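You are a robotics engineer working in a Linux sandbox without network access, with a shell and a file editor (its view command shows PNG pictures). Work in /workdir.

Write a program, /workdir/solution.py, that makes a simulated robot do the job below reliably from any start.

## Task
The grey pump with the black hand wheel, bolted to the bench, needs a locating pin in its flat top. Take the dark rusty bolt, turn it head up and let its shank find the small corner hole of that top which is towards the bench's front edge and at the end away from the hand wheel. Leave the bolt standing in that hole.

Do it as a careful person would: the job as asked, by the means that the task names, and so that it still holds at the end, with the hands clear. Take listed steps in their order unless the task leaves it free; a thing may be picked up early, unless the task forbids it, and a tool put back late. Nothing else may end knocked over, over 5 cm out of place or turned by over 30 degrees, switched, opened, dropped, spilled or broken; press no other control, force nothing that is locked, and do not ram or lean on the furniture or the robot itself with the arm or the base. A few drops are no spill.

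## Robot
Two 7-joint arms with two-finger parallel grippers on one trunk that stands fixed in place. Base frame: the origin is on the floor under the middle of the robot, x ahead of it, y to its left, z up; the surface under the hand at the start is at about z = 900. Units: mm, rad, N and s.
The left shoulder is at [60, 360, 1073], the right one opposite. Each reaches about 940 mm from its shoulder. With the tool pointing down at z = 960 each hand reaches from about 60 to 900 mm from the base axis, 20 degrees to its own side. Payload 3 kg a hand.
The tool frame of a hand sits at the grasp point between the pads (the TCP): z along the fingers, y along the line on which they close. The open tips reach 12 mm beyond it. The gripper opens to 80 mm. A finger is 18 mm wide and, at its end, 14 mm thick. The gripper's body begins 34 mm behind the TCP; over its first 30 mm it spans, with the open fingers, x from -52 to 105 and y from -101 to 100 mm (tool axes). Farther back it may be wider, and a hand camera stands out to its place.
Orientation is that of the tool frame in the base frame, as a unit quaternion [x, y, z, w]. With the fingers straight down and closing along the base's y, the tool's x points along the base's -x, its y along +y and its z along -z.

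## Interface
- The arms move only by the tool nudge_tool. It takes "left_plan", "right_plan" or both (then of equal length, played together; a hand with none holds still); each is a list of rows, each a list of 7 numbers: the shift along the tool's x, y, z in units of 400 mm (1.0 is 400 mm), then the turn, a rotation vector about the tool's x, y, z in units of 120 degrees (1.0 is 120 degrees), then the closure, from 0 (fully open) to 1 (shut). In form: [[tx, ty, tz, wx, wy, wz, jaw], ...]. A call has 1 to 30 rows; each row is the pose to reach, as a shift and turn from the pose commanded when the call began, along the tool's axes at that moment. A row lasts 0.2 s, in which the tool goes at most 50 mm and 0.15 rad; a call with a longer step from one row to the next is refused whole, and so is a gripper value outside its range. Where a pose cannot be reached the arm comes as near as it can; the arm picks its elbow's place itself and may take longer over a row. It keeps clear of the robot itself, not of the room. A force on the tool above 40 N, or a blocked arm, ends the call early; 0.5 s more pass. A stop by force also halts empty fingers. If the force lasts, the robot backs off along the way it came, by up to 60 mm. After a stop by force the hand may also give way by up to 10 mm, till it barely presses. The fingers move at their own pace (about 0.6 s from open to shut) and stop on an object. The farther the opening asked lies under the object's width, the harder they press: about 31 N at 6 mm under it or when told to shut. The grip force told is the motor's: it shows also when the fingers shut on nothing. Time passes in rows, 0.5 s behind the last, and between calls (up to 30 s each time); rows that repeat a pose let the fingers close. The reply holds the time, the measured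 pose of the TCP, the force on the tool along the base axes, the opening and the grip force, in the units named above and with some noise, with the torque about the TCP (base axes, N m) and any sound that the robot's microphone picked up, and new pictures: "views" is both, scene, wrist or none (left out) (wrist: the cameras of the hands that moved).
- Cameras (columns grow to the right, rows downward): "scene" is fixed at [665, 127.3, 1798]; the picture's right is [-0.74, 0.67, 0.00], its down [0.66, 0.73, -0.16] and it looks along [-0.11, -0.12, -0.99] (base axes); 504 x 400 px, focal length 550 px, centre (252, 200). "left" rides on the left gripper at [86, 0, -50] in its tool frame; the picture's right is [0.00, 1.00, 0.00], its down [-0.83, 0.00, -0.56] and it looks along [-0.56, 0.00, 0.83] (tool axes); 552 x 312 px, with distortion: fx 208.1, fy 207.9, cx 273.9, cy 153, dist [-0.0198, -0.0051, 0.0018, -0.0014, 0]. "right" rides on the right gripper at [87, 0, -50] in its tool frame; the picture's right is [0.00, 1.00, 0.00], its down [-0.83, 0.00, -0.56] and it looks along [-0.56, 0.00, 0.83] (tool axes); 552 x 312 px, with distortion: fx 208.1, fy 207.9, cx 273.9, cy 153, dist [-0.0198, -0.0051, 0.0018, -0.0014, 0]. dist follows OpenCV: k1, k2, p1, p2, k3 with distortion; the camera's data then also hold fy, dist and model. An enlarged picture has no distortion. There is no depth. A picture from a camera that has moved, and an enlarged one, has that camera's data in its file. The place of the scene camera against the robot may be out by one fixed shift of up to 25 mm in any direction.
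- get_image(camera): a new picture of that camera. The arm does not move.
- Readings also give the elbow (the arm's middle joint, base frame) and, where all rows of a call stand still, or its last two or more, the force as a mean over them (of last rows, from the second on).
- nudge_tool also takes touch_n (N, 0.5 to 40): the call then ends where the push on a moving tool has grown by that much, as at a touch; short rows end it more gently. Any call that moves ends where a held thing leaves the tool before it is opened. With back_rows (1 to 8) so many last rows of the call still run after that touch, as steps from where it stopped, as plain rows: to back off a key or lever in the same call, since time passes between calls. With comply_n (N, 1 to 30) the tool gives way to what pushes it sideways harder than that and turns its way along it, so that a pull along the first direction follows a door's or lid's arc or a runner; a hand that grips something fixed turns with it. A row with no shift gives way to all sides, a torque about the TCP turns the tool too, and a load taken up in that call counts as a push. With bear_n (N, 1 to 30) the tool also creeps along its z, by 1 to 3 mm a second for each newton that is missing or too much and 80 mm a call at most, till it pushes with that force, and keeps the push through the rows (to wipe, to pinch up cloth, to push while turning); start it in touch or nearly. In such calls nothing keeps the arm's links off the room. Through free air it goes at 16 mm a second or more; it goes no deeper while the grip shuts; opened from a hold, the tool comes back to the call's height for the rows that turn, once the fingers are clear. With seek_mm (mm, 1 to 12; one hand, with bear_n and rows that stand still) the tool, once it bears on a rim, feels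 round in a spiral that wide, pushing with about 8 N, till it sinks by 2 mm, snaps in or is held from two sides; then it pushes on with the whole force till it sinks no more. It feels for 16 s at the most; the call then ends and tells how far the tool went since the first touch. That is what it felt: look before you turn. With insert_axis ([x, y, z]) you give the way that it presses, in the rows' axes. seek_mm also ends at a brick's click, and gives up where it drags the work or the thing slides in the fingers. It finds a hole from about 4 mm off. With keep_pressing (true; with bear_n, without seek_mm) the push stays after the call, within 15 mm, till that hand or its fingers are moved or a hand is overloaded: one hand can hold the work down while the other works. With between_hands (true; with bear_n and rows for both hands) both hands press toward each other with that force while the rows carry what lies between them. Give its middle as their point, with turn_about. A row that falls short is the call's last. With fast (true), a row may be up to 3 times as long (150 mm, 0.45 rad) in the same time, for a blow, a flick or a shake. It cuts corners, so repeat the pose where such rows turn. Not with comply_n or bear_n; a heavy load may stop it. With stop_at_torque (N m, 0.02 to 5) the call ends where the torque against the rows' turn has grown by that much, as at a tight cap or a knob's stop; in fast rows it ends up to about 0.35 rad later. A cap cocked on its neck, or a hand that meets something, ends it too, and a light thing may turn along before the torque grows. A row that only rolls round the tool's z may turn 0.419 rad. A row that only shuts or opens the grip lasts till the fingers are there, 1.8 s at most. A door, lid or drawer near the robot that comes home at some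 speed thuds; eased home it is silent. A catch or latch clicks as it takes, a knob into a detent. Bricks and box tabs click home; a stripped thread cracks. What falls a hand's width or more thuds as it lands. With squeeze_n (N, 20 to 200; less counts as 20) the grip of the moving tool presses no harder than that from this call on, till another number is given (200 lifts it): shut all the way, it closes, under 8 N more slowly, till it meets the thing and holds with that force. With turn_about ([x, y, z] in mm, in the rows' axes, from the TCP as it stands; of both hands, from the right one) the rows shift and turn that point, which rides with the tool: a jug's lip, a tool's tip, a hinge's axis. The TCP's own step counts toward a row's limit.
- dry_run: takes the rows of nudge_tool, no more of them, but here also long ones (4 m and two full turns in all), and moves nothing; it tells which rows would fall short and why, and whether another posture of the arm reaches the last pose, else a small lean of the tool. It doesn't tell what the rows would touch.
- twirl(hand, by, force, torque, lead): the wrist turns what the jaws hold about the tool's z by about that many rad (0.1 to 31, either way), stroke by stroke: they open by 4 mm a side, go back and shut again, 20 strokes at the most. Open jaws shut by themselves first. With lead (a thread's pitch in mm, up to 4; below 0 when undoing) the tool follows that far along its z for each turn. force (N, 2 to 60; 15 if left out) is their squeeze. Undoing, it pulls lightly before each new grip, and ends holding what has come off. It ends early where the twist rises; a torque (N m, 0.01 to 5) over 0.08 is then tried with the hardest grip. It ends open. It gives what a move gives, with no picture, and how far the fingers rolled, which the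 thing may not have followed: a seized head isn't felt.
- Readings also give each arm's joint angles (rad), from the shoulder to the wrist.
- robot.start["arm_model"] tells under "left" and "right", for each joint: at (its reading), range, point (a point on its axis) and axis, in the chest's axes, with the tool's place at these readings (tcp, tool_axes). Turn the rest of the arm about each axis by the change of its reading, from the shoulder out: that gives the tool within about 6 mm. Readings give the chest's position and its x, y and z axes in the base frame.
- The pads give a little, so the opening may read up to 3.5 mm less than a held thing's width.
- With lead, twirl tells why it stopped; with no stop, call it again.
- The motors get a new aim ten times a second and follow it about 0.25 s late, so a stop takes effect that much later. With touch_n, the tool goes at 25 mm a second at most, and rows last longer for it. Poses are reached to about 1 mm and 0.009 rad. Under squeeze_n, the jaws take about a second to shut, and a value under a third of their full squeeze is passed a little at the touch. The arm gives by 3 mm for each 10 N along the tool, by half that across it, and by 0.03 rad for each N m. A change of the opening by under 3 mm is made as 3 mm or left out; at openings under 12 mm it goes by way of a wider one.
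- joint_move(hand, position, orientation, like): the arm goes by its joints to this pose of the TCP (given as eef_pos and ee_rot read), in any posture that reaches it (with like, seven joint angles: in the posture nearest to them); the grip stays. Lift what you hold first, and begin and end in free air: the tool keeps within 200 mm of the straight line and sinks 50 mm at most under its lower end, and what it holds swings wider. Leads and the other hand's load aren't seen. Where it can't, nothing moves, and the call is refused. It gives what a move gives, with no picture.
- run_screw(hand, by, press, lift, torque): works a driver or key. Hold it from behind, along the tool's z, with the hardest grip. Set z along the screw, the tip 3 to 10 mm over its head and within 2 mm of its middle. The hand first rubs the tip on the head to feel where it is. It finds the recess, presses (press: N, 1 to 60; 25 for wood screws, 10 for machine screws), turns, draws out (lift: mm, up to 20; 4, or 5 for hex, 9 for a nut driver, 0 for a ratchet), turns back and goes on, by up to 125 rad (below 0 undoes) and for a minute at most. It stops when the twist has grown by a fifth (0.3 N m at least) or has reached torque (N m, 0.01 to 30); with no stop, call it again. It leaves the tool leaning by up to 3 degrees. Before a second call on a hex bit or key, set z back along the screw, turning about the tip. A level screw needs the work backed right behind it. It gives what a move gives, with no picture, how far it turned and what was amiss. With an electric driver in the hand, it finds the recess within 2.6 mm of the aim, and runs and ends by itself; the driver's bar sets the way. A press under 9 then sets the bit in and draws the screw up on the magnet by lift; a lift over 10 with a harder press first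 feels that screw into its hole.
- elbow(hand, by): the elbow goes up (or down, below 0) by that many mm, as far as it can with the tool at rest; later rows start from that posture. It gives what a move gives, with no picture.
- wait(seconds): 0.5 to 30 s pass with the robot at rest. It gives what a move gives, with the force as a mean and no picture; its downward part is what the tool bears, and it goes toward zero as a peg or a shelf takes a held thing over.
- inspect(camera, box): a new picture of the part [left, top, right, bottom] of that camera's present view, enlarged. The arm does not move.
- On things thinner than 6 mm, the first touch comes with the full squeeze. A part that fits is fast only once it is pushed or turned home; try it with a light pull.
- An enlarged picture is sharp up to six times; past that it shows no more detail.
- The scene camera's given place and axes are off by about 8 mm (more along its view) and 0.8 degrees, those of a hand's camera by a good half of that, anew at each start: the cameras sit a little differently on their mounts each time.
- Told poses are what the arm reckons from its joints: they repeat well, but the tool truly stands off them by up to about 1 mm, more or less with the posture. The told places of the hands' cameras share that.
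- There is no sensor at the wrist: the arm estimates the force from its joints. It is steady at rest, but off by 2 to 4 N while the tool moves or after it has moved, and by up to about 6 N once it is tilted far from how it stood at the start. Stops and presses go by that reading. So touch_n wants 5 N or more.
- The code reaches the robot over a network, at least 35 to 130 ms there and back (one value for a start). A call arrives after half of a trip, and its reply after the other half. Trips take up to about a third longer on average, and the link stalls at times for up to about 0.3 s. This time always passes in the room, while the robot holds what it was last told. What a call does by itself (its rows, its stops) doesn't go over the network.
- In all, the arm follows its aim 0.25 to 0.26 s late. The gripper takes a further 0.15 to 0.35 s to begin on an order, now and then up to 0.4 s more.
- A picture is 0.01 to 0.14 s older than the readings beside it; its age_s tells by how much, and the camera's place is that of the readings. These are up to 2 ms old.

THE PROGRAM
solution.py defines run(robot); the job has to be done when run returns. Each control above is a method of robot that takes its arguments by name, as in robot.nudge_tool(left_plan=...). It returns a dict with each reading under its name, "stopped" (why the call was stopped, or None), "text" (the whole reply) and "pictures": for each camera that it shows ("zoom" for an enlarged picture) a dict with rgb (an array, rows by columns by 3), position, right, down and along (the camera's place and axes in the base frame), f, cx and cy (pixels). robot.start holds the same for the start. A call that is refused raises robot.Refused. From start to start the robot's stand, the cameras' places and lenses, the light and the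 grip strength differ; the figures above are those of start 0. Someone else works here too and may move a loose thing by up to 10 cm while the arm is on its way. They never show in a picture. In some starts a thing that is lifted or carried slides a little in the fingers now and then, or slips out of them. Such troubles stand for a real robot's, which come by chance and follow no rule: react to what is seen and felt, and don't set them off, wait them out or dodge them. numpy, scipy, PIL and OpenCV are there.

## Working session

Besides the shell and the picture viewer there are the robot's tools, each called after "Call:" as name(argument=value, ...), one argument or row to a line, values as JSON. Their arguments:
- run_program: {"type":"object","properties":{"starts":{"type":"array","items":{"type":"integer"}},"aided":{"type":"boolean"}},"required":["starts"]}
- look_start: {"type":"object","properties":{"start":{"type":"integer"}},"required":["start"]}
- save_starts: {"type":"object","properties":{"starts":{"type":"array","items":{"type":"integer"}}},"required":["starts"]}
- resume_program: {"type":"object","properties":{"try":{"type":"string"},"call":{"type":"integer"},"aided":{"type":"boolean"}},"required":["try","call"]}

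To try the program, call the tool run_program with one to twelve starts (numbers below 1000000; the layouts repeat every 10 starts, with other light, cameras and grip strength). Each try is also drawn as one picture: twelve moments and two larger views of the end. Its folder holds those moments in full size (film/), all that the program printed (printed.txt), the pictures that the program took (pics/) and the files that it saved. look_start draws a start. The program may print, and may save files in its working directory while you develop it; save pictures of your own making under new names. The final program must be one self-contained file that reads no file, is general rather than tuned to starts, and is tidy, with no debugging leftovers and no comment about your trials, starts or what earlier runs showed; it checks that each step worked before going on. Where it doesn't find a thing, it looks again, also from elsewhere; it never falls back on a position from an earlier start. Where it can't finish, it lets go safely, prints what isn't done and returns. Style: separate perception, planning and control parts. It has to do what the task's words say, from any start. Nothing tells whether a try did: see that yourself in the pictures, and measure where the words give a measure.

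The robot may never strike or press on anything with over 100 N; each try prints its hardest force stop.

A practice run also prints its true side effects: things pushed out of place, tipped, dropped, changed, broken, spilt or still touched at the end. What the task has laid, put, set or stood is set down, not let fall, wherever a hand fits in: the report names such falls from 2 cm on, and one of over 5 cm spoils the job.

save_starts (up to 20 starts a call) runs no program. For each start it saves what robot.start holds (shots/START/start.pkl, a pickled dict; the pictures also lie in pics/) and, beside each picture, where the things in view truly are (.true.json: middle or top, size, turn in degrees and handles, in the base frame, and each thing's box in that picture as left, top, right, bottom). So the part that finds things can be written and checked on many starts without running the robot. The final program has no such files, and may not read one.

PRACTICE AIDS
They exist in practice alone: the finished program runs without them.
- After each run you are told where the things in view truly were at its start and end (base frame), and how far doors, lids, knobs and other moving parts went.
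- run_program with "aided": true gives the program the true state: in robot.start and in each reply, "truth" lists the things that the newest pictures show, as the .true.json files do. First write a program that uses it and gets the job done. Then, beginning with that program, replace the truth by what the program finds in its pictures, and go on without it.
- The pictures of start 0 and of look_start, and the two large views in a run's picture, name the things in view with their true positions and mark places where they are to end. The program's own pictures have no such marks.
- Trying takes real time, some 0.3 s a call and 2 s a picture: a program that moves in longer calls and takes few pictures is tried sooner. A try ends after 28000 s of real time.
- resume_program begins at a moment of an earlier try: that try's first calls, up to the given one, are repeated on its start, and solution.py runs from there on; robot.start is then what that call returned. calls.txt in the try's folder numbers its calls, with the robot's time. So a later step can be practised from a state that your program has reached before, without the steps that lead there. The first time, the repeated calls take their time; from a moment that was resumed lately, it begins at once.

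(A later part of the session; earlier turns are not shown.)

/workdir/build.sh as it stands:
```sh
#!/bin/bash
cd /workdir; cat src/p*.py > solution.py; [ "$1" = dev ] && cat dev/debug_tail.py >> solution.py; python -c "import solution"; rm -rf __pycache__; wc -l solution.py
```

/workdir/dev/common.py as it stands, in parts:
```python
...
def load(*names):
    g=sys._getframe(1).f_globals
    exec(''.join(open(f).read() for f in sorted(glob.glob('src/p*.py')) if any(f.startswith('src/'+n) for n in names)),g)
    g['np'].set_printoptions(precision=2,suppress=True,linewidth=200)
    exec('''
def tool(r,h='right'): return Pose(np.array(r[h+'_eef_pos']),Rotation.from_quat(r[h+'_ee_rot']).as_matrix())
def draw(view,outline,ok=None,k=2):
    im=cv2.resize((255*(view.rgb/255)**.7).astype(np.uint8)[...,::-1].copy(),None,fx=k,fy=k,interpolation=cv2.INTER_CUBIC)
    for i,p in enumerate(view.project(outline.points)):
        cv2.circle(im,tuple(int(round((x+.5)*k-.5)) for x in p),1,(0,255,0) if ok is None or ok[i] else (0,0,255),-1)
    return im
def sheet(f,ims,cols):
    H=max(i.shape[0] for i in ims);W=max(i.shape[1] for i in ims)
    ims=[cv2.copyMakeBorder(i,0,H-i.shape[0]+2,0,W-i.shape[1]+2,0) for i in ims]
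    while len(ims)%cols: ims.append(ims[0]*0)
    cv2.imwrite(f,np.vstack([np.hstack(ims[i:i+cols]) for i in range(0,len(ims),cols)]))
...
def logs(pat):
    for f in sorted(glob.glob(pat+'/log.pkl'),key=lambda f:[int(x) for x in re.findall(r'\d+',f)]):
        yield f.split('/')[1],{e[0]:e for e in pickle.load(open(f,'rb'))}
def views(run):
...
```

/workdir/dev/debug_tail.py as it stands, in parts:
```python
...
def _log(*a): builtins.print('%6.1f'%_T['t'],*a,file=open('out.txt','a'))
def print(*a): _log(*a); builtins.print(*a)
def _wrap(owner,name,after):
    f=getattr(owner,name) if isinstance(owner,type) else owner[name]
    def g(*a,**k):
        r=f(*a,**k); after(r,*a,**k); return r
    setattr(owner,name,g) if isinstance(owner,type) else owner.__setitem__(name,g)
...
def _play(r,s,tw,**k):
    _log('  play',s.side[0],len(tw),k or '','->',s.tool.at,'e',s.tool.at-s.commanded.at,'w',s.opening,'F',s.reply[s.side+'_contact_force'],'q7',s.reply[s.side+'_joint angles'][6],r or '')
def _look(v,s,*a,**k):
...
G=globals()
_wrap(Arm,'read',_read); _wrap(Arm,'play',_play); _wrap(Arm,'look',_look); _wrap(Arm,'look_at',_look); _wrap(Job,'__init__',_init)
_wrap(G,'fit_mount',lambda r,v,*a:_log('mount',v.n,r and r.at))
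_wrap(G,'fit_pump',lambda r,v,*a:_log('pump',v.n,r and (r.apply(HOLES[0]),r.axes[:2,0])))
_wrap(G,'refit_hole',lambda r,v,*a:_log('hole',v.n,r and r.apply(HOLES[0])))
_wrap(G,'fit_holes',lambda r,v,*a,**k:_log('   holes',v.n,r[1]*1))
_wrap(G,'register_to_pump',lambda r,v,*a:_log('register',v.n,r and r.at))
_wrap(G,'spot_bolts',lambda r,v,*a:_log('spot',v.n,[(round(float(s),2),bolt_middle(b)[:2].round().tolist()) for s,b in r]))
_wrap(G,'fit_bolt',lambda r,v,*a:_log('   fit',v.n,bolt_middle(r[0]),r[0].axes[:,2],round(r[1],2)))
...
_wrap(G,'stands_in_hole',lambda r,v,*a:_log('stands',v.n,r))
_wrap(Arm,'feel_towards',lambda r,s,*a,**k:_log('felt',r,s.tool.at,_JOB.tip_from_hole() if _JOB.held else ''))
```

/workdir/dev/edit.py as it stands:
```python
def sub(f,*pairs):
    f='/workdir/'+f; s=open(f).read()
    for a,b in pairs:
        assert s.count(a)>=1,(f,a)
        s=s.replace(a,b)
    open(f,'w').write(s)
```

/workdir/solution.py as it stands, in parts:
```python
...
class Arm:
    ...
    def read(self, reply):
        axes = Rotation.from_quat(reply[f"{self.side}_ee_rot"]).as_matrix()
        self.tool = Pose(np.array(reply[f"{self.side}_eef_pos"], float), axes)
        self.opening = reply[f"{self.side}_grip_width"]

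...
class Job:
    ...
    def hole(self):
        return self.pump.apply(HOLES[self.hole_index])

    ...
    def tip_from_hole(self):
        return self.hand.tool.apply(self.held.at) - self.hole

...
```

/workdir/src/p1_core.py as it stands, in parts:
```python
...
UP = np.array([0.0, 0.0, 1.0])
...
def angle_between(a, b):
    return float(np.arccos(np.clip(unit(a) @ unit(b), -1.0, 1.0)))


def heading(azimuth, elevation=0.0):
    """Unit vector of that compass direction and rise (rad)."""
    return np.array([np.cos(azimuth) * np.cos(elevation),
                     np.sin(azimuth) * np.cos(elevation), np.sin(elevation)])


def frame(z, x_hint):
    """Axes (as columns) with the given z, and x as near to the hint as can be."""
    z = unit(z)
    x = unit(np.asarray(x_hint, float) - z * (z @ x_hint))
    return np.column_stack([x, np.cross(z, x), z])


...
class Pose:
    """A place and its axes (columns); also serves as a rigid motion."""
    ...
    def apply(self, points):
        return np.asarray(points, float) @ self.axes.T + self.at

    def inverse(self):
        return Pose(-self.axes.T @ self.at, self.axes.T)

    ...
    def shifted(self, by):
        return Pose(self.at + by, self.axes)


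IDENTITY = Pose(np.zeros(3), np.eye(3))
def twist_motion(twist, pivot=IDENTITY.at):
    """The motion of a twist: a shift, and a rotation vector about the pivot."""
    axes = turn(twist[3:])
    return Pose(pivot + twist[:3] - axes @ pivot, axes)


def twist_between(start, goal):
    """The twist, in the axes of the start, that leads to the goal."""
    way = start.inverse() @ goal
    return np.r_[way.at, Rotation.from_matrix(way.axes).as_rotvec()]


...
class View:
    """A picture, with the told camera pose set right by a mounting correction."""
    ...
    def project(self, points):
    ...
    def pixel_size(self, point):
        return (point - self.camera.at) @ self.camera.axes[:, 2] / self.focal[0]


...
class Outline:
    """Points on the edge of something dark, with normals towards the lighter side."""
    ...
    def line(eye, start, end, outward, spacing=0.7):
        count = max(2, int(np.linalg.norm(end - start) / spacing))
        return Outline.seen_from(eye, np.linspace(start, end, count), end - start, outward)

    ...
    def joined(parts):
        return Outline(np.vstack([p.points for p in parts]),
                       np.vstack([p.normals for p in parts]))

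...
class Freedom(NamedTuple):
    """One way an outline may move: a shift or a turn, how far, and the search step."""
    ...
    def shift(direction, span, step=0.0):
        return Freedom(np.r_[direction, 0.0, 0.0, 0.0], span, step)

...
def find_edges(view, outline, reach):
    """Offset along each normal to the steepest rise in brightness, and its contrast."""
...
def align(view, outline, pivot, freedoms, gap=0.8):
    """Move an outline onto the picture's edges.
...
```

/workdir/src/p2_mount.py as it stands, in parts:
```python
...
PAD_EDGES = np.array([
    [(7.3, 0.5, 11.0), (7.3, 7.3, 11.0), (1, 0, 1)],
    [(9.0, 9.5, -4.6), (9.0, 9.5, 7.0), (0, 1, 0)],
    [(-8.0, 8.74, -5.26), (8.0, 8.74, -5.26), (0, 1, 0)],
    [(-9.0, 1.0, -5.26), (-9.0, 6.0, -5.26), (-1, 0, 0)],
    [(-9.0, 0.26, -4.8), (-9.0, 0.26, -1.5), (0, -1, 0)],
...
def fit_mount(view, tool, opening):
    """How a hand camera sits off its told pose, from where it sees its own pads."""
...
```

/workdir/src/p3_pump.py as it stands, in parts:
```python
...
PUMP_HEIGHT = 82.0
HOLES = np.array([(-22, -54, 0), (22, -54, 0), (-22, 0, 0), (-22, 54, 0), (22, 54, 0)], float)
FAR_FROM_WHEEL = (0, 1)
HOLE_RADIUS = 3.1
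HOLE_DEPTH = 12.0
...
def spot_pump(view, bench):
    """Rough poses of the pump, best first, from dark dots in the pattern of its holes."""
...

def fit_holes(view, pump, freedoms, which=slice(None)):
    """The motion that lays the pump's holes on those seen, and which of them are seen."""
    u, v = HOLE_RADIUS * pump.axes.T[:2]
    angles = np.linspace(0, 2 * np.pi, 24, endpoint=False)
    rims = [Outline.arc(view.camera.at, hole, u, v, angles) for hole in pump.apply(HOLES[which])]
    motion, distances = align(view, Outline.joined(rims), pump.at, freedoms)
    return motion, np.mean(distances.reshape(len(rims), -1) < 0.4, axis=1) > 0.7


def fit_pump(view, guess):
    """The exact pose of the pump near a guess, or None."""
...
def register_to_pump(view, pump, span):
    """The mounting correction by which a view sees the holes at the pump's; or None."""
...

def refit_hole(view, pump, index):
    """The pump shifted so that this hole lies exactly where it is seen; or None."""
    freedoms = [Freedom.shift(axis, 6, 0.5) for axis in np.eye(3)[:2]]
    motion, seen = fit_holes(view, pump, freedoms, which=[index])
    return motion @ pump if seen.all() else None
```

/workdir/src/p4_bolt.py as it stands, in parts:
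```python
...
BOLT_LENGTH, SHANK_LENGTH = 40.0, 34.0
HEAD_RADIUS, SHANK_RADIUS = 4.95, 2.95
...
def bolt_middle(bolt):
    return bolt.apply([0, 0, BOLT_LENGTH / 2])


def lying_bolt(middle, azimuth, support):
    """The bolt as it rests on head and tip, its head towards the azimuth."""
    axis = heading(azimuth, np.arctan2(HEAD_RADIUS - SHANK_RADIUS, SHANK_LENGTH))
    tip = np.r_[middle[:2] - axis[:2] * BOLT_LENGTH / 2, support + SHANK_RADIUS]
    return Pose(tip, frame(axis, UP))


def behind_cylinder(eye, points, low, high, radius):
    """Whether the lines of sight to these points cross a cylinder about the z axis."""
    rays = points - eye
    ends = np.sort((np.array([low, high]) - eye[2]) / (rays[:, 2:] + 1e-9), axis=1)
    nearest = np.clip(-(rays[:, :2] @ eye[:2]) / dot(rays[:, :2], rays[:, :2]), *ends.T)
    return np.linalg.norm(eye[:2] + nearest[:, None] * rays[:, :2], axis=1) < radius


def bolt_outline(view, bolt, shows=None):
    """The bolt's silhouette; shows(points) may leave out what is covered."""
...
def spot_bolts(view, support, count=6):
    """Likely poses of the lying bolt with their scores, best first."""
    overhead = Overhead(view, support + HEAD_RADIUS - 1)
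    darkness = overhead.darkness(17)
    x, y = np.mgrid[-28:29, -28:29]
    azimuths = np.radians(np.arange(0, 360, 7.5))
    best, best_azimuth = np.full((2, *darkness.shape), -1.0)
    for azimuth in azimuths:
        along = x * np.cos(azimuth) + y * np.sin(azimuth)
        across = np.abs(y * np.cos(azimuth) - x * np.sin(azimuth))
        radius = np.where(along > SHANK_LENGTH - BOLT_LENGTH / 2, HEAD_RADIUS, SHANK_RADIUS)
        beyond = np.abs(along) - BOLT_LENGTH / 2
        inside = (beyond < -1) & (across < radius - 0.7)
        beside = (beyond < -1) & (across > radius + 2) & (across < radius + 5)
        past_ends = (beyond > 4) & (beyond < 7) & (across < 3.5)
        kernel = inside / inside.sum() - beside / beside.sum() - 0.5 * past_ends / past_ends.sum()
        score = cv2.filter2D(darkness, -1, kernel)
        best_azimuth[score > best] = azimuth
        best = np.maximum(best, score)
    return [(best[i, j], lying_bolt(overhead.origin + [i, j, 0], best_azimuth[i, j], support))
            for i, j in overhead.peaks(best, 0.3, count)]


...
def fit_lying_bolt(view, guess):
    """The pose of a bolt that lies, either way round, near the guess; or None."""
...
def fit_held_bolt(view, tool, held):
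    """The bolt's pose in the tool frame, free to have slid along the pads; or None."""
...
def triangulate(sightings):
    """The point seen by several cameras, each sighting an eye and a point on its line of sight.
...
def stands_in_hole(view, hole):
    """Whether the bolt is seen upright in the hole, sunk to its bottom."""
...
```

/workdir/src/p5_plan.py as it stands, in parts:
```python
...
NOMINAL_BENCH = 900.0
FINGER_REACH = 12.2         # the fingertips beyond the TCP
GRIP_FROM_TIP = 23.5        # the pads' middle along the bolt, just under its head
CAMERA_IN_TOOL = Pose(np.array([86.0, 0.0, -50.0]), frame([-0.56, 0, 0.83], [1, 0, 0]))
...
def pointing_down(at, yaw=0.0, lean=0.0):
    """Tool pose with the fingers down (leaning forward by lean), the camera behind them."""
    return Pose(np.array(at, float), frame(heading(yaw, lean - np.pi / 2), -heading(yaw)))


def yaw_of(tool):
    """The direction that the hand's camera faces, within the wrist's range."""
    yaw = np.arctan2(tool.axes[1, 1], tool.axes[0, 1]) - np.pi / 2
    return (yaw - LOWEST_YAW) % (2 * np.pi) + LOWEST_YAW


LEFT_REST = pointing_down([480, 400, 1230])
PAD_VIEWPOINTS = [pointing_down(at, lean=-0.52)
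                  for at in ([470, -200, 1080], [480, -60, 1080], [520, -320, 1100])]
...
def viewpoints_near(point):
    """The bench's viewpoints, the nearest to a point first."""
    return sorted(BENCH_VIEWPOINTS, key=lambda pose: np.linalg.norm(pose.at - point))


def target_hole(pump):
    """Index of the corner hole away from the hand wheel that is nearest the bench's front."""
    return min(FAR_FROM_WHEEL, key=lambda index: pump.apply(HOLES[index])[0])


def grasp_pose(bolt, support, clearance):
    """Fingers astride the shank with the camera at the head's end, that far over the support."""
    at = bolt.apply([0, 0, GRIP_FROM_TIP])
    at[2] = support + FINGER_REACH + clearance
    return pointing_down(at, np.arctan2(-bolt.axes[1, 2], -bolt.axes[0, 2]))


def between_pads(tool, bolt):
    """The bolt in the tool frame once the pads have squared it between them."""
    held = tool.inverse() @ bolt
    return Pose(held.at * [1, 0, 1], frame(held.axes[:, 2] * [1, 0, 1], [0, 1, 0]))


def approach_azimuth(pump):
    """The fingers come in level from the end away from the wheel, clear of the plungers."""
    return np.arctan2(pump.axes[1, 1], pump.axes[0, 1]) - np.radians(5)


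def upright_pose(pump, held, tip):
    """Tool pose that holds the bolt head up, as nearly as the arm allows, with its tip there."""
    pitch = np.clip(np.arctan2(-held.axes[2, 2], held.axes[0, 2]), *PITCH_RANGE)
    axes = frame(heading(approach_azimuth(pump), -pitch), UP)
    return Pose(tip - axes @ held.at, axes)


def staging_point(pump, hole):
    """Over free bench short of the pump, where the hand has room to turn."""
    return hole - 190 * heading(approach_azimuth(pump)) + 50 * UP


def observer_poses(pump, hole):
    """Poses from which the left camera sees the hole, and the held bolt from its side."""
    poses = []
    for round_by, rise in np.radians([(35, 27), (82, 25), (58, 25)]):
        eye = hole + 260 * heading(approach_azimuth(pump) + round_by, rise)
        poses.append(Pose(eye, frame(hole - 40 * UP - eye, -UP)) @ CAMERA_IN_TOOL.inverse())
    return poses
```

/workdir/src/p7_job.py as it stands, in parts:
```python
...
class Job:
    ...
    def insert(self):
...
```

View /workdir/dev/t1.png

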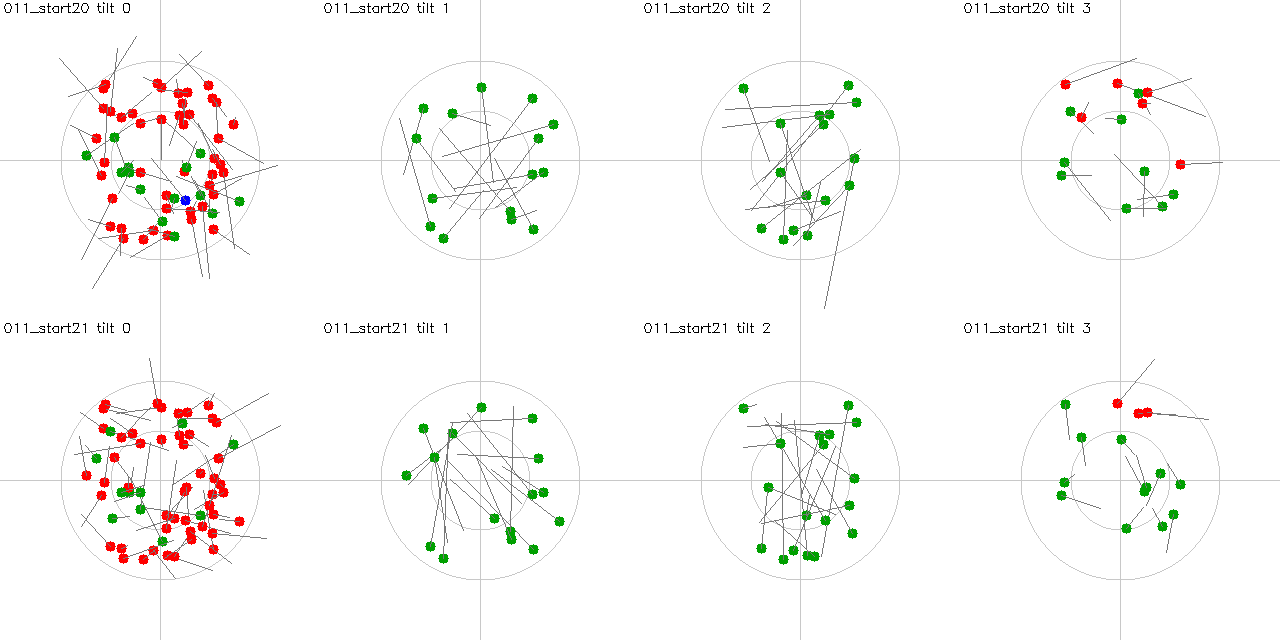

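```bash
cd /workdir; tail -12 runs/011_start22/out.txt | cut -c1-140; grep -B9 'did not close' runs/009_start29/out.txt | cut -c1-140; cat runs/009_*/out.txt | grep -A2 -E 'felt True \[[^]]*91[0-9]\.[0-9 ]*\]' | grep 'play r 5' | awk '{for(i=1;i<NF;i++) if($i=="w") printf "%s ",$(i+1)}'; echo; cat runs/009_*/out.txt | grep -E 'felt True \[[^]]*91[0-9]\.[0-9 ]*\]' | sed 's/.*\(91[0-9]\.[0-9]*\).*/\1/' | tr '\n' ' '
```

```text
  12.9   play r 3  -> [ 710.8 -115.5 1042.5] e [-0.28 -0.03 -0.19] w 16.1 F [0.5, 0.6, 0.0] q7 0.52 
  14.5   play r 5  -> [ 711.2 -115.2  948.2] e [-0.    0.18  0.3 ] w 16.1 F [-0.2, 0.6, 0.2] q7 0.529 
  14.5    fit 6 [ 713.92 -115.3   904.69] [-0.99  0.12  0.06] 1.0
  14.5    fit 6 [ 716.24 -115.58  904.69] [ 0.99 -0.14  0.06] 0.64
  16.6   play r 7 {'touch_n': 12} -> [ 710.8 -115.1  919.5] e [ 0.24 -0.16 -0.19] w 16.1 F [1.9, 0.1, 0.1] q7 0.532 
  16.6    fit 7 [ 713.49 -115.12  904.69] [-0.99  0.12  0.06] 0.96
  16.6    fit 7 [ 717.08 -115.6   904.69] [ 0.99 -0.12  0.06] 0.61
  19.8   play r 13 {'touch_n': 5.0} -> [ 709.9 -114.8  912.2] e [0. 0. 0.] w 16.1 F [0.2, 0.5, 0.2] q7 0.534 stopped in row 12 (right hand):
  19.8 felt True [ 709.9 -114.8  912.2] 
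  20.7   play r 2  -> [ 710.  -114.7  912.2] e [ 0.07  0.07 -0.28] w 16.1 F [0.1, 0.6, 0.0] q7 0.534 
  22.7   play r 5  -> [ 709.9 -114.7  912.3] e [-0.02  0.05 -0.13] w 9.0 F [0.0, 0.9, 0.1] q7 0.534 
  24.7   play r 5  -> [ 709.9 -114.7  912.2] e [-0.01  0.03 -0.16] w 16.1 F [0.1, 0.9, 0.0] q7 0.534 
 252.7    fit 55 [721.65 -64.64 906.46] [ 0.99 -0.13  0.06] 0.8
 254.9   play r 7 {'touch_n': 12} -> [711.1 -62.8 921.9] e [0.39 0.24 0.25] w 15.8 F [-0.7, -0.2, 2.1] q7 0.604 
 254.9    fit 56 [712.31 -63.5  906.46] [-0.99  0.14  0.06] 0.86
 254.9    fit 56 [715.76 -63.99 906.46] [ 0.99 -0.14  0.06] 0.68
 258.1   play r 14 {'touch_n': 5.0} -> [709.1 -63.1 913.2] e [ 0. -0.  0.] w 15.8 F [-1.1, -1.3, 3.2] q7 0.609 stopped in row 12 (right hand
 258.1 felt True [709.1 -63.1 913.2] [  13.67 -219.54  -79.26]
 259.1   play r 2  -> [709.1 -63.1 913.2] e [ 0.   -0.   -0.28] w 15.8 F [-0.9, -1.3, 2.8] q7 0.609 
 261.0   play r 5  -> [709.1 -63.1 913.2] e [ 0.  -0.  -0.2] w 8.9 F [-1.3, -1.1, 2.7] q7 0.609 
 262.8   play r 5  -> [709.1 -63.1 913.2] e [ 0.   -0.   -0.14] w 15.8 F [-1.4, -1.1, 2.5] q7 0.609 
 262.8 Trying again: the fingers did not close on the shank.
4.6 15.8 5.0 15.8 5.0 15.8 5.0 15.8 4.6 15.8 4.6 15.8 4.6 15.7 4.6 15.7 4.6 15.7 4.6 15.7 4.6 15.7 4.6 15.7 4.6 15.6 4.6 15.6 4.8 15.8 4.6 15.6 4.6 4.8 15.6 4.7 4.6 15.4 4.6 15.4 4.6 4.6 15.7 4.6 15.4 4.6 15.4 4.5 15.6 4.8 15.6 4.8 15.6 4.8 15.9 4.8 15.6 4.8 15.6 4.7 15.7 4.7 15.7 4.7 15.7 4.7 15.7 4.7 15.7 4.7 15.7 4.8 15.7 4.5 16.6 4.5 15.7 4.5 15.7 4.5 15.4 4.5 15.7 4.6 15.7 4.6 15.7 4.6 15.7 4.6 15.7 4.6 15.7 4.6 4.6 15.5 4.6 15.5 4.6 15.5 4.6 15.5 8.9 4.6 4.8 15.6 4.8 15.6 4.8 15.6 4.8 15.6 4.8 15.6 4.8 15.6 4.6 
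912.6 912.5 912.2 912.5 912.5 912.4 912.6 912.5 912.5 912.6 912.6 912.5 912.4 912.6 912.4 912.4 912.4 912.5 912.3 912.4 912.4 912.6 912.4 912.4 912.2 913.9 912.3 913.6 912.4 912.5 912.5 914.9 912.3 912.2 912.3 911.8 912.9 916.3 912.6 915.6 912.8 912.9 913.1 912.9 914.5 912.7 914.3 912.1 912.5 912.3 912.6 912.2 912.4 912.2 912.3 912.7 912.5 912.5 912.7 912.4 912.3 912.3 912.2 912.2 912.4 912.2 912.3 912.4 912.4 912.3 912.3 912.3 912.5 912.4 912.5 912.3 912.2 912.2 912.3 912.3 912.2 912.3 912.3 912.2 912.1 912.2 912.3 912.4 912.2 912.2 912.3 912.3 912.2 912.3 913.4 913.5 913.4 913.5 913.3 913.4 913.3 913.3 913.2 913.3 912.2 915.4 912.3 913.4 912.1 913.2 912.1 914. 911.8 914.1 912.2 915. 911.8 
```

```bash
cd /workdir; cat > dev/t5.py <<'E'
import sys,time; sys.path.insert(0,'dev')
from common import *
load('p0','p1','p2','p3','p4','p5')
def pads(v):
    parts=[]
    for mirror in ([1, 1, 1], [1, -1, 1]):
        for start, end, outward in PAD_EDGES:
            ends = v.tool.apply((np.array([start, end]) + [0, v.opening / 2, 0]) * mirror)
            parts.append(Outline.line(v.camera.at, *ends, v.tool.axes @ (outward * mirror)))
    return Outline.joined(parts)
ims=[]
def show(v,o,g=1): 
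    off,st=find_edges(v,o,.8); v.rgb=np.clip(v.rgb*g,0,255); ims.append(draw(v,o,(np.abs(off)<.25)&(st>.05),k=1.5))
for run in ('011_start22','011_start20'):
    V=views('runs/'+run); v=V[1]; m=fit_mount(v,v.tool,v.opening); v.camera=v.camera@m; print(m.at,np.degrees(Rotation.from_matrix(m.axes).as_rotvec())); show(v,pads(v))
    v=V[7]; b=fit_lying_bolt(v,lying_bolt(v.tool.at+[3.5,0,0],np.radians(173),900.1)); print(bolt_middle(b)); show(v,Outline.joined([pads(v),bolt_outline(v,b)]),2)
sheet('dev/t1.png',ims,2)
for s in range(20,32):
    V=views('runs/009_start%d'%s); v=V[7]; o=pads(v); M,d=align(v,o,v.tool.at,[Freedom.shift(a,3,.3) for a in v.tool.axes.T[:2]]); print(s,v.tool.axes.T@(M.apply(v.tool.at)-v.tool.at),np.mean(d<.25).round(2),round(v.bench,1),bolt_middle(fit_lying_bolt(v,lying_bolt(v.tool.at+[3.5,0,0],np.radians(173),900.1))))
E
python dev/t5.py
```

```text
[-5.96 -1.77  7.15] [-0.05 -0.43 -0.48]
[ 714.4  -115.2   904.22]
[ 3.34  2.02 -6.71] [-0.08 -0.05  0.18]
[715.43 -65.24 904.22]
20 [-0.25 -0.06  0.  ] 0.52 899.9 [716.22 -65.27 904.22]
21 [0.73 0.77 0.  ] 0.34 900.4 [ 764.56 -114.82  904.22]
22 [ 0.74 -0.21  0.  ] 0.46 900.4 [ 714.83 -115.17  904.22]
23 [-0.02  0.07  0.  ] 0.61 900.0 [715.27 -65.65 904.22]
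24 [-0.25 -0.1   0.  ] 0.5 900.8 [ 766.99 -116.27  904.22]
25 [ 0.35  0.39 -0.  ] 0.61 900.7 [ 715.88 -115.    904.22]
26 [-0.15  0.13 -0.  ] 0.62 899.2 [715.26 -64.68 904.22]
27 [ 0.07  0.3  -0.  ] 0.51 900.5 [ 765.12 -114.77  904.22]
28 [ 0.11 -0.06 -0.  ] 0.48 899.8 [ 714.67 -115.21  904.22]
29 [ 0.9  0.2 -0. ] 0.49 902.3 [716.84 -65.09 904.22]
30 [ 0.03 -0.11  0.  ] 0.48 900.2 [714.92 -65.14 904.22]
31 [-0.49  0.09 -0.  ] 0.49 899.8 [ 764.36 -115.32  904.22]
```

View /workdir/dev/t1.png

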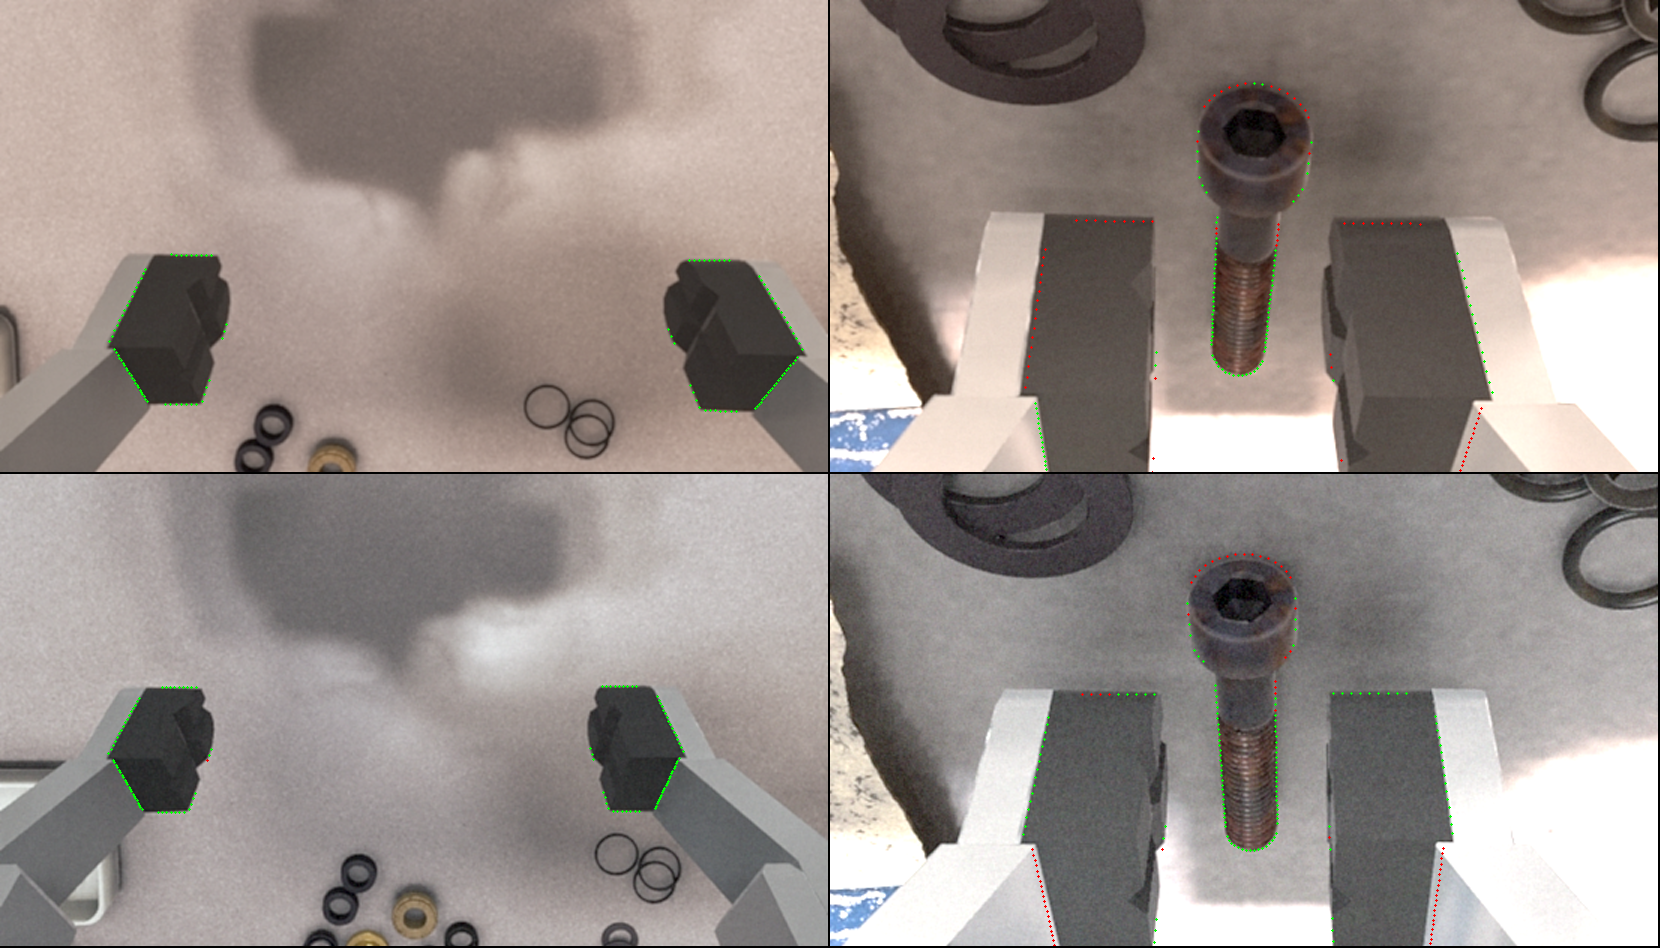

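```bash
cd /workdir; cat > dev/t6.py <<'E'
import sys,time; sys.path.insert(0,'dev')
from common import *
load('p0','p1','p2','p3','p4','p5')
for n,L in list(logs('runs/005_start[12]'))+list(logs('runs/006*')):
    for k,e in L.items():
        if k[0]=='l' and k!='lift0' or k=='wide' or k[0]=='s' and k[1].isdigit(): continue
        p=e[1]; c=tool(e[2]).inverse()@View(p).camera
        print(n,k,c.at,np.degrees(Rotation.from_matrix(CAMERA_IN_TOOL.axes.T@c.axes).as_rotvec()),round(p['f'],2),p['cx'],p['cy'],p.get('age_s'))
print({k:v for k,v in L['cal'][1].items() if k!='rgb'},L['cal'][2]['right_ee_rot'])
E
python dev/t6.py
```

```text
005_start1 cal [ 86.34  -0.74 -49.9 ] [-0.33 -0.14 89.91] 387.6 272.6 20.3 0.044
005_start1 survey0 [ 87.2   -0.2  -49.83] [-0.44 -0.21 89.96] 208.1 273.9 153.0 0.047
005_start1 surveyz0 [ 87.1   -0.3  -49.53] [-0.45 -0.21 89.95] 1247.5 377.1 -11.1 0.041
005_start1 hover00 [ 86.8   -0.21 -50.57] [-0.4  -0.11 90.03] 208.1 273.9 153.0 0.043
005_start1 hoverz00 [ 86.79  -0.31 -50.47] [-0.42 -0.12 90.03] 954.5 275.1 -8.5 0.034
005_start1 down0 [ 86.85  -0.6  -49.83] [-0.35 -0.11 90.  ] 949.2 279.3 -246.7 0.023
005_start1 lift0 [ 86.74  -0.7  -49.6 ] [-0.31 -0.07 90.01] 949.2 274.6 -242.0 0.033
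005_start1 turned0 [ 86.42  -0.18 -50.51] [-0.14 -0.18 89.88] 208.1 273.9 153.0 0.022
005_start1 r16 [ 86.35   0.33 -50.84] [-0.12 -0.09 89.96] 811.0 278.5 -257.6 0.037
005_start1 rend [ 86.57  -0.93 -50.84] [ 0.01 -0.03 89.81] 817.2 278.9 40.8 0.039
005_start2 cal [ 87.08   0.88 -49.7 ] [ 0.02 -0.16 90.08] 387.6 272.6 20.3 0.087
005_start2 survey0 [ 87.2    0.5  -49.68] [-0.18 -0.17 90.08] 208.1 273.9 153.0 0.086
005_start2 surveyz0 [ 87.1    0.4  -49.58] [-0.18 -0.16 90.09] 1246.2 383.3 145.4 0.075
005_start2 hover00 [ 87.48   0.42 -49.7 ] [-0.1  -0.14 89.97] 208.1 273.9 153.0 0.104
005_start2 hoverz00 [ 87.48   0.42 -49.8 ] [-0.11 -0.16 89.97] 954.5 284.3 0.7 0.094
005_start2 down0 [ 87.06   0.27 -49.6 ] [-0.07 -0.12 89.96] 949.2 279.3 -242.0 0.098
005_start2 lift0 [ 87.28   0.61 -49.64] [-0.   -0.17 90.05] 949.2 279.3 -242.0 0.08
005_start2 turned0 [ 86.03  -0.63 -49.65] [-0.15 -0.25 90.11] 208.1 273.9 153.0 0.099
005_start2 r16 [ 86.2   -0.49 -49.51] [-0.14 -0.26 90.05] 811.0 278.5 -257.6 0.077
005_start2 rend [ 86.26  -0.66 -49.41] [-0.11 -0.32 90.04] 817.2 278.9 25.0 0.101
006_start0 cal [ 86.73   1.02 -49.57] [-0.29 -0.19 90.08] 387.6 272.6 20.3 0.037
006_start0 padl [ 86.59   1.02 -49.53] [-0.29 -0.2  90.08] 915.2 715.7 -185.1 0.023
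006_start0 padr [ 86.68   1.02 -49.48] [-0.3  -0.22 90.07] 908.3 -173.1 -183.7 0.043
006_start0 c40 [ 86.34   0.48 -49.56] [-0.24 -0.22 89.99] 645.4 274.8 -83.8 0.031
006_start0 c16 [ 86.49   0.82 -49.83] [-0.17 -0.11 89.96] 809.6 274.9 -144.2 0.019
006_start0 c0 [ 86.19   1.   -49.74] [-0.21 -0.13 90.01] 809.6 274.9 -144.2 0.017
{'position': array([ 419.9, -199.3, 1166.7]), 'right': array([-0.,  1., -0.]), 'down': array([1.  , 0.  , 0.07]), 'along': array([ 0.07, -0.  , -1.  ]), 'f': 387.6, 'cx': 272.6, 'cy': 20.3, 'age_s': 0.037} [-0.001, 0.966, -0.003, -0.259]
```

```bash
cd /workdir; cat > src/p6_ctrl.py <<'E'


# ------------------------------------------------------------------- control

OPEN, AJAR, SHUT = 0.0, 0.8, 1.0
SHIFT_UNIT, TURN_UNIT = 400.0, np.radians(120)
TURN_STEP, MOST_ROWS = 0.12, 28


class Setback(Exception):
    """A step did not work; the job may be taken up again."""


class Arm:
    """One arm with its gripper and its camera.

    The joint readings are coarse, so the tool's pose is taken from the camera's at each
    picture and then carried on by the commanded steps, as long as the readings agree.
    """

    def __init__(self, robot, side):
        self.robot, self.side = robot, side
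        self.jaw = OPEN
        self.mount = IDENTITY
        self.tool, self.opening = self.readings(robot.start)
        self.first_tool, self.first_picture = self.tool, robot.start["pictures"][side]
        self.tool_in_camera = View(self.first_picture).camera.inverse() @ self.tool

    def readings(self, reply):
        axes = Rotation.from_quat(reply[f"{self.side}_ee_rot"]).as_matrix()
        return (Pose(np.array(reply[f"{self.side}_eef_pos"], float), axes),
                reply[f"{self.side}_grip_width"])

    def is_at(self, goal, within):
        twist = twist_between(self.tool, goal)
        return np.linalg.norm(twist[:3]) < within and np.linalg.norm(twist[3:]) < within / 100

    def play(self, twists, **options):
        """Run rows of shifts and turns in the tool's axes; returns why they stopped, if so."""
        rows = [[*map(float, t[:3] / SHIFT_UNIT), *map(float, t[3:] / TURN_UNIT), self.jaw]
                for t in twists]
        reply = self.robot.nudge_tool(**{f"{self.side}_plan": rows}, **options)
        measured, self.opening = self.readings(reply)
        self.tool = self.tool @ twist_motion(twists[-1])
        if reply["stopped"] or not self.is_at(measured, 2.0):
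            self.tool = measured
        return reply["stopped"]

    def travel(self, goal, step, **options):
        """Go straight to a pose in rows of that length; returns why it stopped, if it did."""
        for _ in range(5):
            twist = twist_between(self.tool, goal)
            count = int(max(np.linalg.norm(twist[:3]) / step,
                            np.linalg.norm(twist[3:]) / TURN_STEP)) + 1
            rows = [twist * (k + 1) / count for k in range(min(count, MOST_ROWS))]
            stopped = self.play(rows + rows[-1:], **options)
            if stopped or count <= MOST_ROWS:
                break
        return stopped

    def move(self, goal, step=40.0, **options):
        """Go through free air, as near to the pose as the arm can."""
        stopped = self.travel(goal, step, **options)
        if stopped:
            raise Setback(f"the {self.side} arm was stopped on its way ({stopped})")

    def reach(self, goal, step=40.0, **options):
        """As move, for a pose that has to be reached."""
        for _ in range(2):
            self.move(goal, step, **options)
            if self.is_at(goal, 2.5):
                return
        raise Setback(f"the {self.side} arm cannot reach its pose")

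    def swing(self, goal):
        """Move between poses that point down, rolling the way that the wrist allows."""
        yaws = yaw_of(self.tool), yaw_of(goal)
        if abs(yaws[1] - yaws[0]) > 2.0:
            self.move(pointing_down((self.tool.at + goal.at) / 2, np.mean(yaws)))
        self.move(goal)

    def rise_to(self, height, step=25.0):
        if self.tool.at[2] < height - 1:
            self.move(self.tool.shifted((height - self.tool.at[2]) * UP), step)

    def feel_towards(self, goal, force=5.0):
        """Go slowly; True if something was touched on the way."""
        return bool(self.travel(goal, 1.0, touch_n=force))

    def seek_downwards(self):
        """Bear lightly on a rim, feel round for the hole and sink into it."""
        down = [float(part) for part in -UP @ self.tool.axes]
        self.play(np.zeros((3, 6)), bear_n=7, seek_mm=2, insert_axis=down)

    def grip(self, jaw):
        self.jaw = jaw
        self.play(np.zeros((5, 6)))

    def holds_shank(self):
        return self.jaw == SHUT and 2.0 < self.opening < 2 * SHANK_RADIUS + 0.8

    def view_of(self, picture):
        view = View(picture, self.mount)
        self.tool = view.camera @ self.mount.inverse() @ self.tool_in_camera
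        return view

    def look(self):
        return self.view_of(self.robot.get_image(camera=self.side)["pictures"][self.side])

    def look_at(self, points, margin):
        """An enlarged view that takes in these points, and a margin (mm) round them."""
        wide = View(self.first_picture, self.mount)
        points = (self.first_tool @ self.tool.inverse()).apply(points)
        pixels = wide.project(points)
        size = np.array(wide.grey.shape[::-1])
        needed = np.ptp(pixels, axis=0) + 2 * margin / wide.pixel_size(points.mean(axis=0))
        extent = size * np.clip((needed / size).max(), 1 / 6, 1)
        middle = (pixels.min(axis=0) + pixels.max(axis=0)) / 2
        corner = np.clip(middle - extent / 2, 0, size - extent)
        box = [int(edge) for edge in (*corner, *(corner + extent))]
        return self.view_of(self.robot.inspect(camera=self.side, box=box)["pictures"]["zoom"])
E
cat > src/p7_job.py <<'E'


# ------------------------------------------------------------------- the job

ATTEMPTS = 6
PASSING_HEIGHT = 25.0       # of the bolt's tip over the pump's top, as it is brought in
AIMING_HEIGHT = 9.0
SURELY_IN = 7.0             # depth under the top at which the tip can only be in the hole


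class Unfinished(Exception):
    """The job cannot be carried on."""


class Job:
    """The right hand handles the bolt; the left one lends its camera."""

    def __init__(self, robot):
        self.hand, self.observer = Arm(robot, "right"), Arm(robot, "left")
        self.bench = NOMINAL_BENCH
        self.pump = self.hole = self.staging = None
        self.picked_at = None       # the hand's pose at the last grasp
        self.held = None            # the bolt's pose in the tool frame

    def do(self):
        self.observer.move(LEFT_REST)
        self.calibrate_camera()
        self.find_pump()
        for _ in range(ATTEMPTS):
            self.held = None
            try:
                self.pick_up(self.find_bolt())
                self.carry_to_hole()
                self.insert()
                self.let_go()
            except Setback as setback:
                print(f"Setback: {setback}.")
            self.clear_hand()
            done = self.held is not None and self.bolt_stands()
            self.observer.move(LEFT_REST)
            if done:
                return
        raise Unfinished("every attempt failed")

    # Finding things

    def calibrate_camera(self):
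        hand = self.hand
        pads = np.array([[x, y, 3] for x in (-9, 9) for y in (-50, 50)])
        for viewpoint in PAD_VIEWPOINTS:
            hand.move(viewpoint)
            view = hand.look_at(hand.tool.apply(pads), 20)
            mount = fit_mount(view, hand.tool, hand.opening)
            if mount is not None:
                hand.mount = mount
                return
        raise Unfinished("the right camera could not be set against its fingers")

    def find_pump(self):
        for viewpoint in viewpoints_near(BENCH_MIDDLE):
            self.hand.swing(viewpoint)
            for guess in spot_pump(self.hand.look(), self.bench):
                self.pump = fit_pump(self.hand.look_at(guess.apply(HOLES), 15), guess)
                if self.pump is not None:
                    self.hole = target_hole(self.pump)
                    self.staging = staging_point(self.pump, self.hole)
                    self.bench = self.hole[2] - PUMP_HEIGHT
                    return
        raise Unfinished("the pump was not found")

    def see_bolt_near(self, guess):
        ends = guess.apply([[0, 0, 0], [0, 0, BOLT_LENGTH]])
        return fit_lying_bolt(self.hand.look_at(ends, 12), guess)

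    def find_bolt(self):
        for viewpoint in viewpoints_near(self.staging):
            self.hand.swing(viewpoint)
            for guess in spot_bolts(self.hand.look(), self.bench):
                bolt = self.see_bolt_near(guess)
                if bolt is not None:
                    return bolt
        raise Unfinished("the bolt was not found")

    # Taking the bolt

    def close_in(self, bolt, clearance, **options):
        """Bring the fingers over the bolt, and keep looking till it is right under them."""
        for _ in range(4):
            self.hand.reach(grasp_pose(bolt, clearance), **options)
            bolt = self.see_bolt_near(bolt)
            if bolt is None:
                raise Setback("the bolt is no longer where it was seen")
            if self.hand.is_at(grasp_pose(bolt, clearance), 5.0):
                return bolt
        raise Setback("the fingers could not be lined up with the bolt")

    def straddle(self, bolt):
        """Set the fingertips on the bench on both sides of the shank, just under the head."""
        hand = self.hand
        for _ in range(3):
            hand.move(grasp_pose(bolt, 4.0), step=2)
            if not hand.feel_towards(grasp_pose(bolt, -6.0)):
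                raise Setback("the fingers did not meet the bench")
            bolt = rested_on(bolt, hand.tool.at[2] - FINGER_REACH)
            bolt = self.see_bolt_near(bolt) or bolt
            along, across, _ = twist_between(hand.tool, grasp_pose(bolt, 0.0))[:3]
            if abs(along) < 0.9 and abs(across) < 2.0:
                break
        return bolt

    def pick_up(self, bolt):
        hand = self.hand
        hand.jaw = AJAR
        hand.swing(grasp_pose(bolt, 130))
        bolt = self.close_in(bolt, 35, step=25)
        bolt = self.close_in(bolt, 9, step=5, touch_n=12)
        bolt = self.straddle(bolt)
        hand.grip(SHUT)
        if not hand.holds_shank():
            raise Setback("the fingers did not close on the shank")
        self.picked_at, self.held = hand.tool, between_pads(hand.tool, bolt)

    def check_hold(self):
        if not self.hand.holds_shank():
            raise Setback("the bolt has left the fingers")

    def tip_pose(self, height):
        """The hand's pose with the bolt upright and its tip that high over the hole."""
        return upright_pose(self.pump, self.held, self.hole + height * UP)

    def carry_to_hole(self):
        hand = self.hand
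        hand.rise_to(self.staging[2])
        self.check_hold()
        yaw = yaw_of(hand.tool)
        if not -0.5 < yaw < 1.6:
            hand.swing(pointing_down(self.staging, np.clip(yaw, -0.2, 1.5)))
        hand.move(Pose(self.staging, self.tip_pose(0).axes))
        self.check_hold()
        hand.reach(self.tip_pose(PASSING_HEIGHT))
        self.check_hold()

    # Watching with the other hand

    def observe(self, span):
        """A view of pump and bolt from the left camera, registered on the holes; or None."""
        scene = np.vstack([self.pump.apply(HOLES), self.hole + 55 * UP])
        view = self.observer.look_at(scene, 4 + span)
        correction = register_to_pump(view, self.pump, span)
        if correction is None:
            return None
        self.observer.mount = self.observer.mount @ correction
        view.camera = view.camera @ correction
        return view

    def observations(self):
        """Views from the left camera: from where it is, then from other places."""
        poses = observer_poses(self.pump, self.hole)
        for pose in sorted(poses, key=lambda pose: not self.observer.is_at(pose, 10)):
            if not self.observer.is_at(pose, 10):
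                self.observer.move(pose)
                self.observe(span=20)
            view = self.observe(span=3)
            if view is not None:
                yield view

    def measure_grip(self):
        """See from two sides how the bolt sits in the fingers now."""
        tool, fits = self.hand.tool, []
        for view in self.observations():
            held = fit_held_bolt(view, tool, self.held)
            if held is None:
                continue
            for other_eye, other in fits:
                tip, misfit = triangulate([(view.camera.at, tool.apply(held.at)),
                                           (other_eye, tool.apply(other.at))])
                if misfit < 1.0:
                    axis = held.axes[:, 2] + other.axes[:, 2]
                    return Pose(tool.inverse().apply(tip), frame(axis, [0, 1, 0]))
            fits.append((view.camera.at, held))
        return None

    def bolt_stands(self):
        return any(stands_in_hole(view, self.hole) for view in self.observations())

    # Setting it in the hole

    def aim(self):
        """Hold the bolt upright just over the hole, till a fresh look shows it there."""
        for _ in range(5):
            self.hand.reach(self.tip_pose(AIMING_HEIGHT), step=5, touch_n=12)
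            self.check_hold()
            held = self.measure_grip()
            if held is None:
                continue
            self.held = held
            if angle_between((self.tip_pose(0) @ held).axes[:, 2], UP) > 0.1:
                raise Setback("the bolt sits too crooked in the fingers")
            if self.hand.is_at(self.tip_pose(AIMING_HEIGHT), 4.0):
                return
        raise Setback("the bolt could not be aimed at the hole")

    def is_in_hole(self):
        self.check_hold()
        offset = self.hand.tool.apply(self.held.at) - self.hole
        return offset[2] < -SURELY_IN and np.linalg.norm(offset[:2]) < 3.0

    def insert(self):
        hand = self.hand
        for _ in range(3):
            self.aim()
            hand.move(self.tip_pose(4.0), step=2)
            hand.feel_towards(self.tip_pose(-HOLE_DEPTH - 0.5), force=6)
            if not self.is_in_hole():
                hand.seek_downwards()
            if self.is_in_hole():
                return
            hand.rise_to(self.tip_pose(AIMING_HEIGHT + 5).at[2], step=4)
        raise Setback("the shank did not find the hole")

    def let_go(self):
        back = -heading(approach_azimuth(self.pump))
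        self.hand.grip(AJAR)
        self.hand.move(self.hand.tool.shifted(25 * back + 3 * UP), step=8)

    # Getting clear

    def lay_bolt_back(self):
        hand = self.hand
        hand.swing(self.picked_at.shifted((self.staging[2] - self.picked_at.at[2]) * UP))
        hand.travel(self.picked_at.shifted(22 * UP), step=25)
        hand.feel_towards(self.picked_at.shifted(-3 * UP))
        hand.grip(AJAR)
        hand.rise_to(self.staging[2])

    def clear_hand(self):
        """Leave the hand empty, open and pointing down, well over the bench."""
        hand = self.hand
        if hand.jaw == SHUT and not hand.holds_shank():
            hand.grip(AJAR)
        hand.rise_to(self.staging[2])
        if hand.tool.axes[2, 2] > -0.9:
            hand.move(Pose(self.staging, hand.tool.axes))
            hand.move(pointing_down(self.staging))
        if hand.holds_shank():
            self.lay_bolt_back()
        hand.grip(OPEN)


def run(robot):
    job = Job(robot)
    try:
        job.do()
        print("Done: the bolt stands head up in the pump's front corner hole.")
    except (Unfinished, Setback, robot.Refused) as trouble:
        print(f"Not done: the bolt does not stand in the hole; {trouble}.")
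E
python - <<'E'
import sys; sys.path.insert(0,'dev')
from edit import sub
s=open('src/p3_pump.py').read(); s=s[:s.index('\n\ndef refit_hole')]; open('src/p3_pump.py','w').write(s)
sub('src/p3_pump.py',(', which=slice(None)',''),('HOLES[which]','HOLES'))
sub('src/p4_bolt.py',('''    return [(best[i, j], lying_bolt(overhead.origin + [i, j, 0], best_azimuth[i, j], support))
''','''    return [lying_bolt(overhead.origin + [i, j, 0], best_azimuth[i, j], support)
'''),('Likely poses of the lying bolt with their scores, best first.','Likely poses of the lying bolt, best first.'),
('''def behind_cylinder''','''def support_under(bolt):
    return bolt.at[2] - SHANK_RADIUS


def rested_on(bolt, support):
    return bolt.shifted((support - support_under(bolt)) * UP)


def behind_cylinder'''))
sub('src/p5_plan.py',('GRIP_FROM_TIP = 23.5 ','GRIP_FROM_TIP = 23.0 '),('FINGER_REACH = 12.2','FINGER_REACH = 12.3'),
('def grasp_pose(bolt, support, clearance):','def grasp_pose(bolt, clearance):'),('at[2] = support + FINGER','at[2] = support_under(bolt) + FINGER'),
('''    """Index of the corner hole away from the hand wheel that is nearest the bench's front."""
    return min(FAR_FROM_WHEEL, key=lambda index: pump.apply(HOLES[index])[0])''','''    """Of the corner holes away from the hand wheel, the one nearer the bench's front."""
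    return min(pump.apply(HOLES[FAR_FROM_WHEEL]), key=lambda hole: hole[0])'''),
('LEFT_REST =','BENCH_MIDDLE = np.array([700.0, 100.0, NOMINAL_BENCH])\nLEFT_REST ='))
sub('src/p3_pump.py',('FAR_FROM_WHEEL = (0, 1)','FAR_FROM_WHEEL = [0, 1]'))
sub('dev/debug_tail.py',("_wrap(G,'refit_hole',lambda r,v,*a:_log('hole',v.n,r and r.apply(HOLES[0])))\n",""),("_wrap(Arm,'read',_read)","_wrap(Arm,'readings',_read)"),
("'e',s.tool.at-s.commanded.at,","'e',s.reply[s.side+'_eef_pos']-s.tool.at,"),("[(round(float(s),2),bolt_middle(b)[:2].round().tolist()) for s,b in r]","[bolt_middle(b)[:2].round().tolist() for b in r]"),
("_JOB.tip_from_hole() if _JOB.held else ''))","s.tool.apply(_JOB.held.at)-_JOB.hole if _JOB.held else ''))\n_wrap(Arm,'seek_downwards',lambda r,s:_log('sought',s.tool.apply(_JOB.held.at)-_JOB.hole))\n_wrap(G,'between_pads',lambda r,*a:_log('grasp',r.at))"))
E
./build.sh dev
cat > dev/summ.py <<'E'
import sys,glob,re
for d in sorted(glob.glob('runs/'+sys.argv[1]+'_*'),key=lambda f:int(re.findall(r'\d+',f)[-1])):
    L=open(d+'/out.txt').read().replace('array','').replace('np.float64','').splitlines()
    s=[]
    for l in L:
        w=l.split(None,1)[1]; w=re.sub(r'\s+',' ',w).replace('[ ','[').replace(' ]',']')
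        if w.startswith('grasp'): s.append('G'+w[6:])
        elif w.startswith('tri'): s.append('T'+w[4:])
        elif w.startswith('felt'): s.append('F'+(w[w.rindex('['):] if w.count('[')>1 else w.split()[-1]))
        elif w.startswith('sought'): s.append('S'+w[7:])
        elif re.match('Setback|Not done|stands|Done|held.*None|register.*None|mount.*None|pump.*None',w): s.append(w[:70] if w[0]!='D' else 'DONE')
    print(d[9:],L[-1].split()[0]+'s',' '.join(s)[:int(sys.argv[2]) if len(sys.argv)>2 else 500])
E
```

```text
969 solution.py
```

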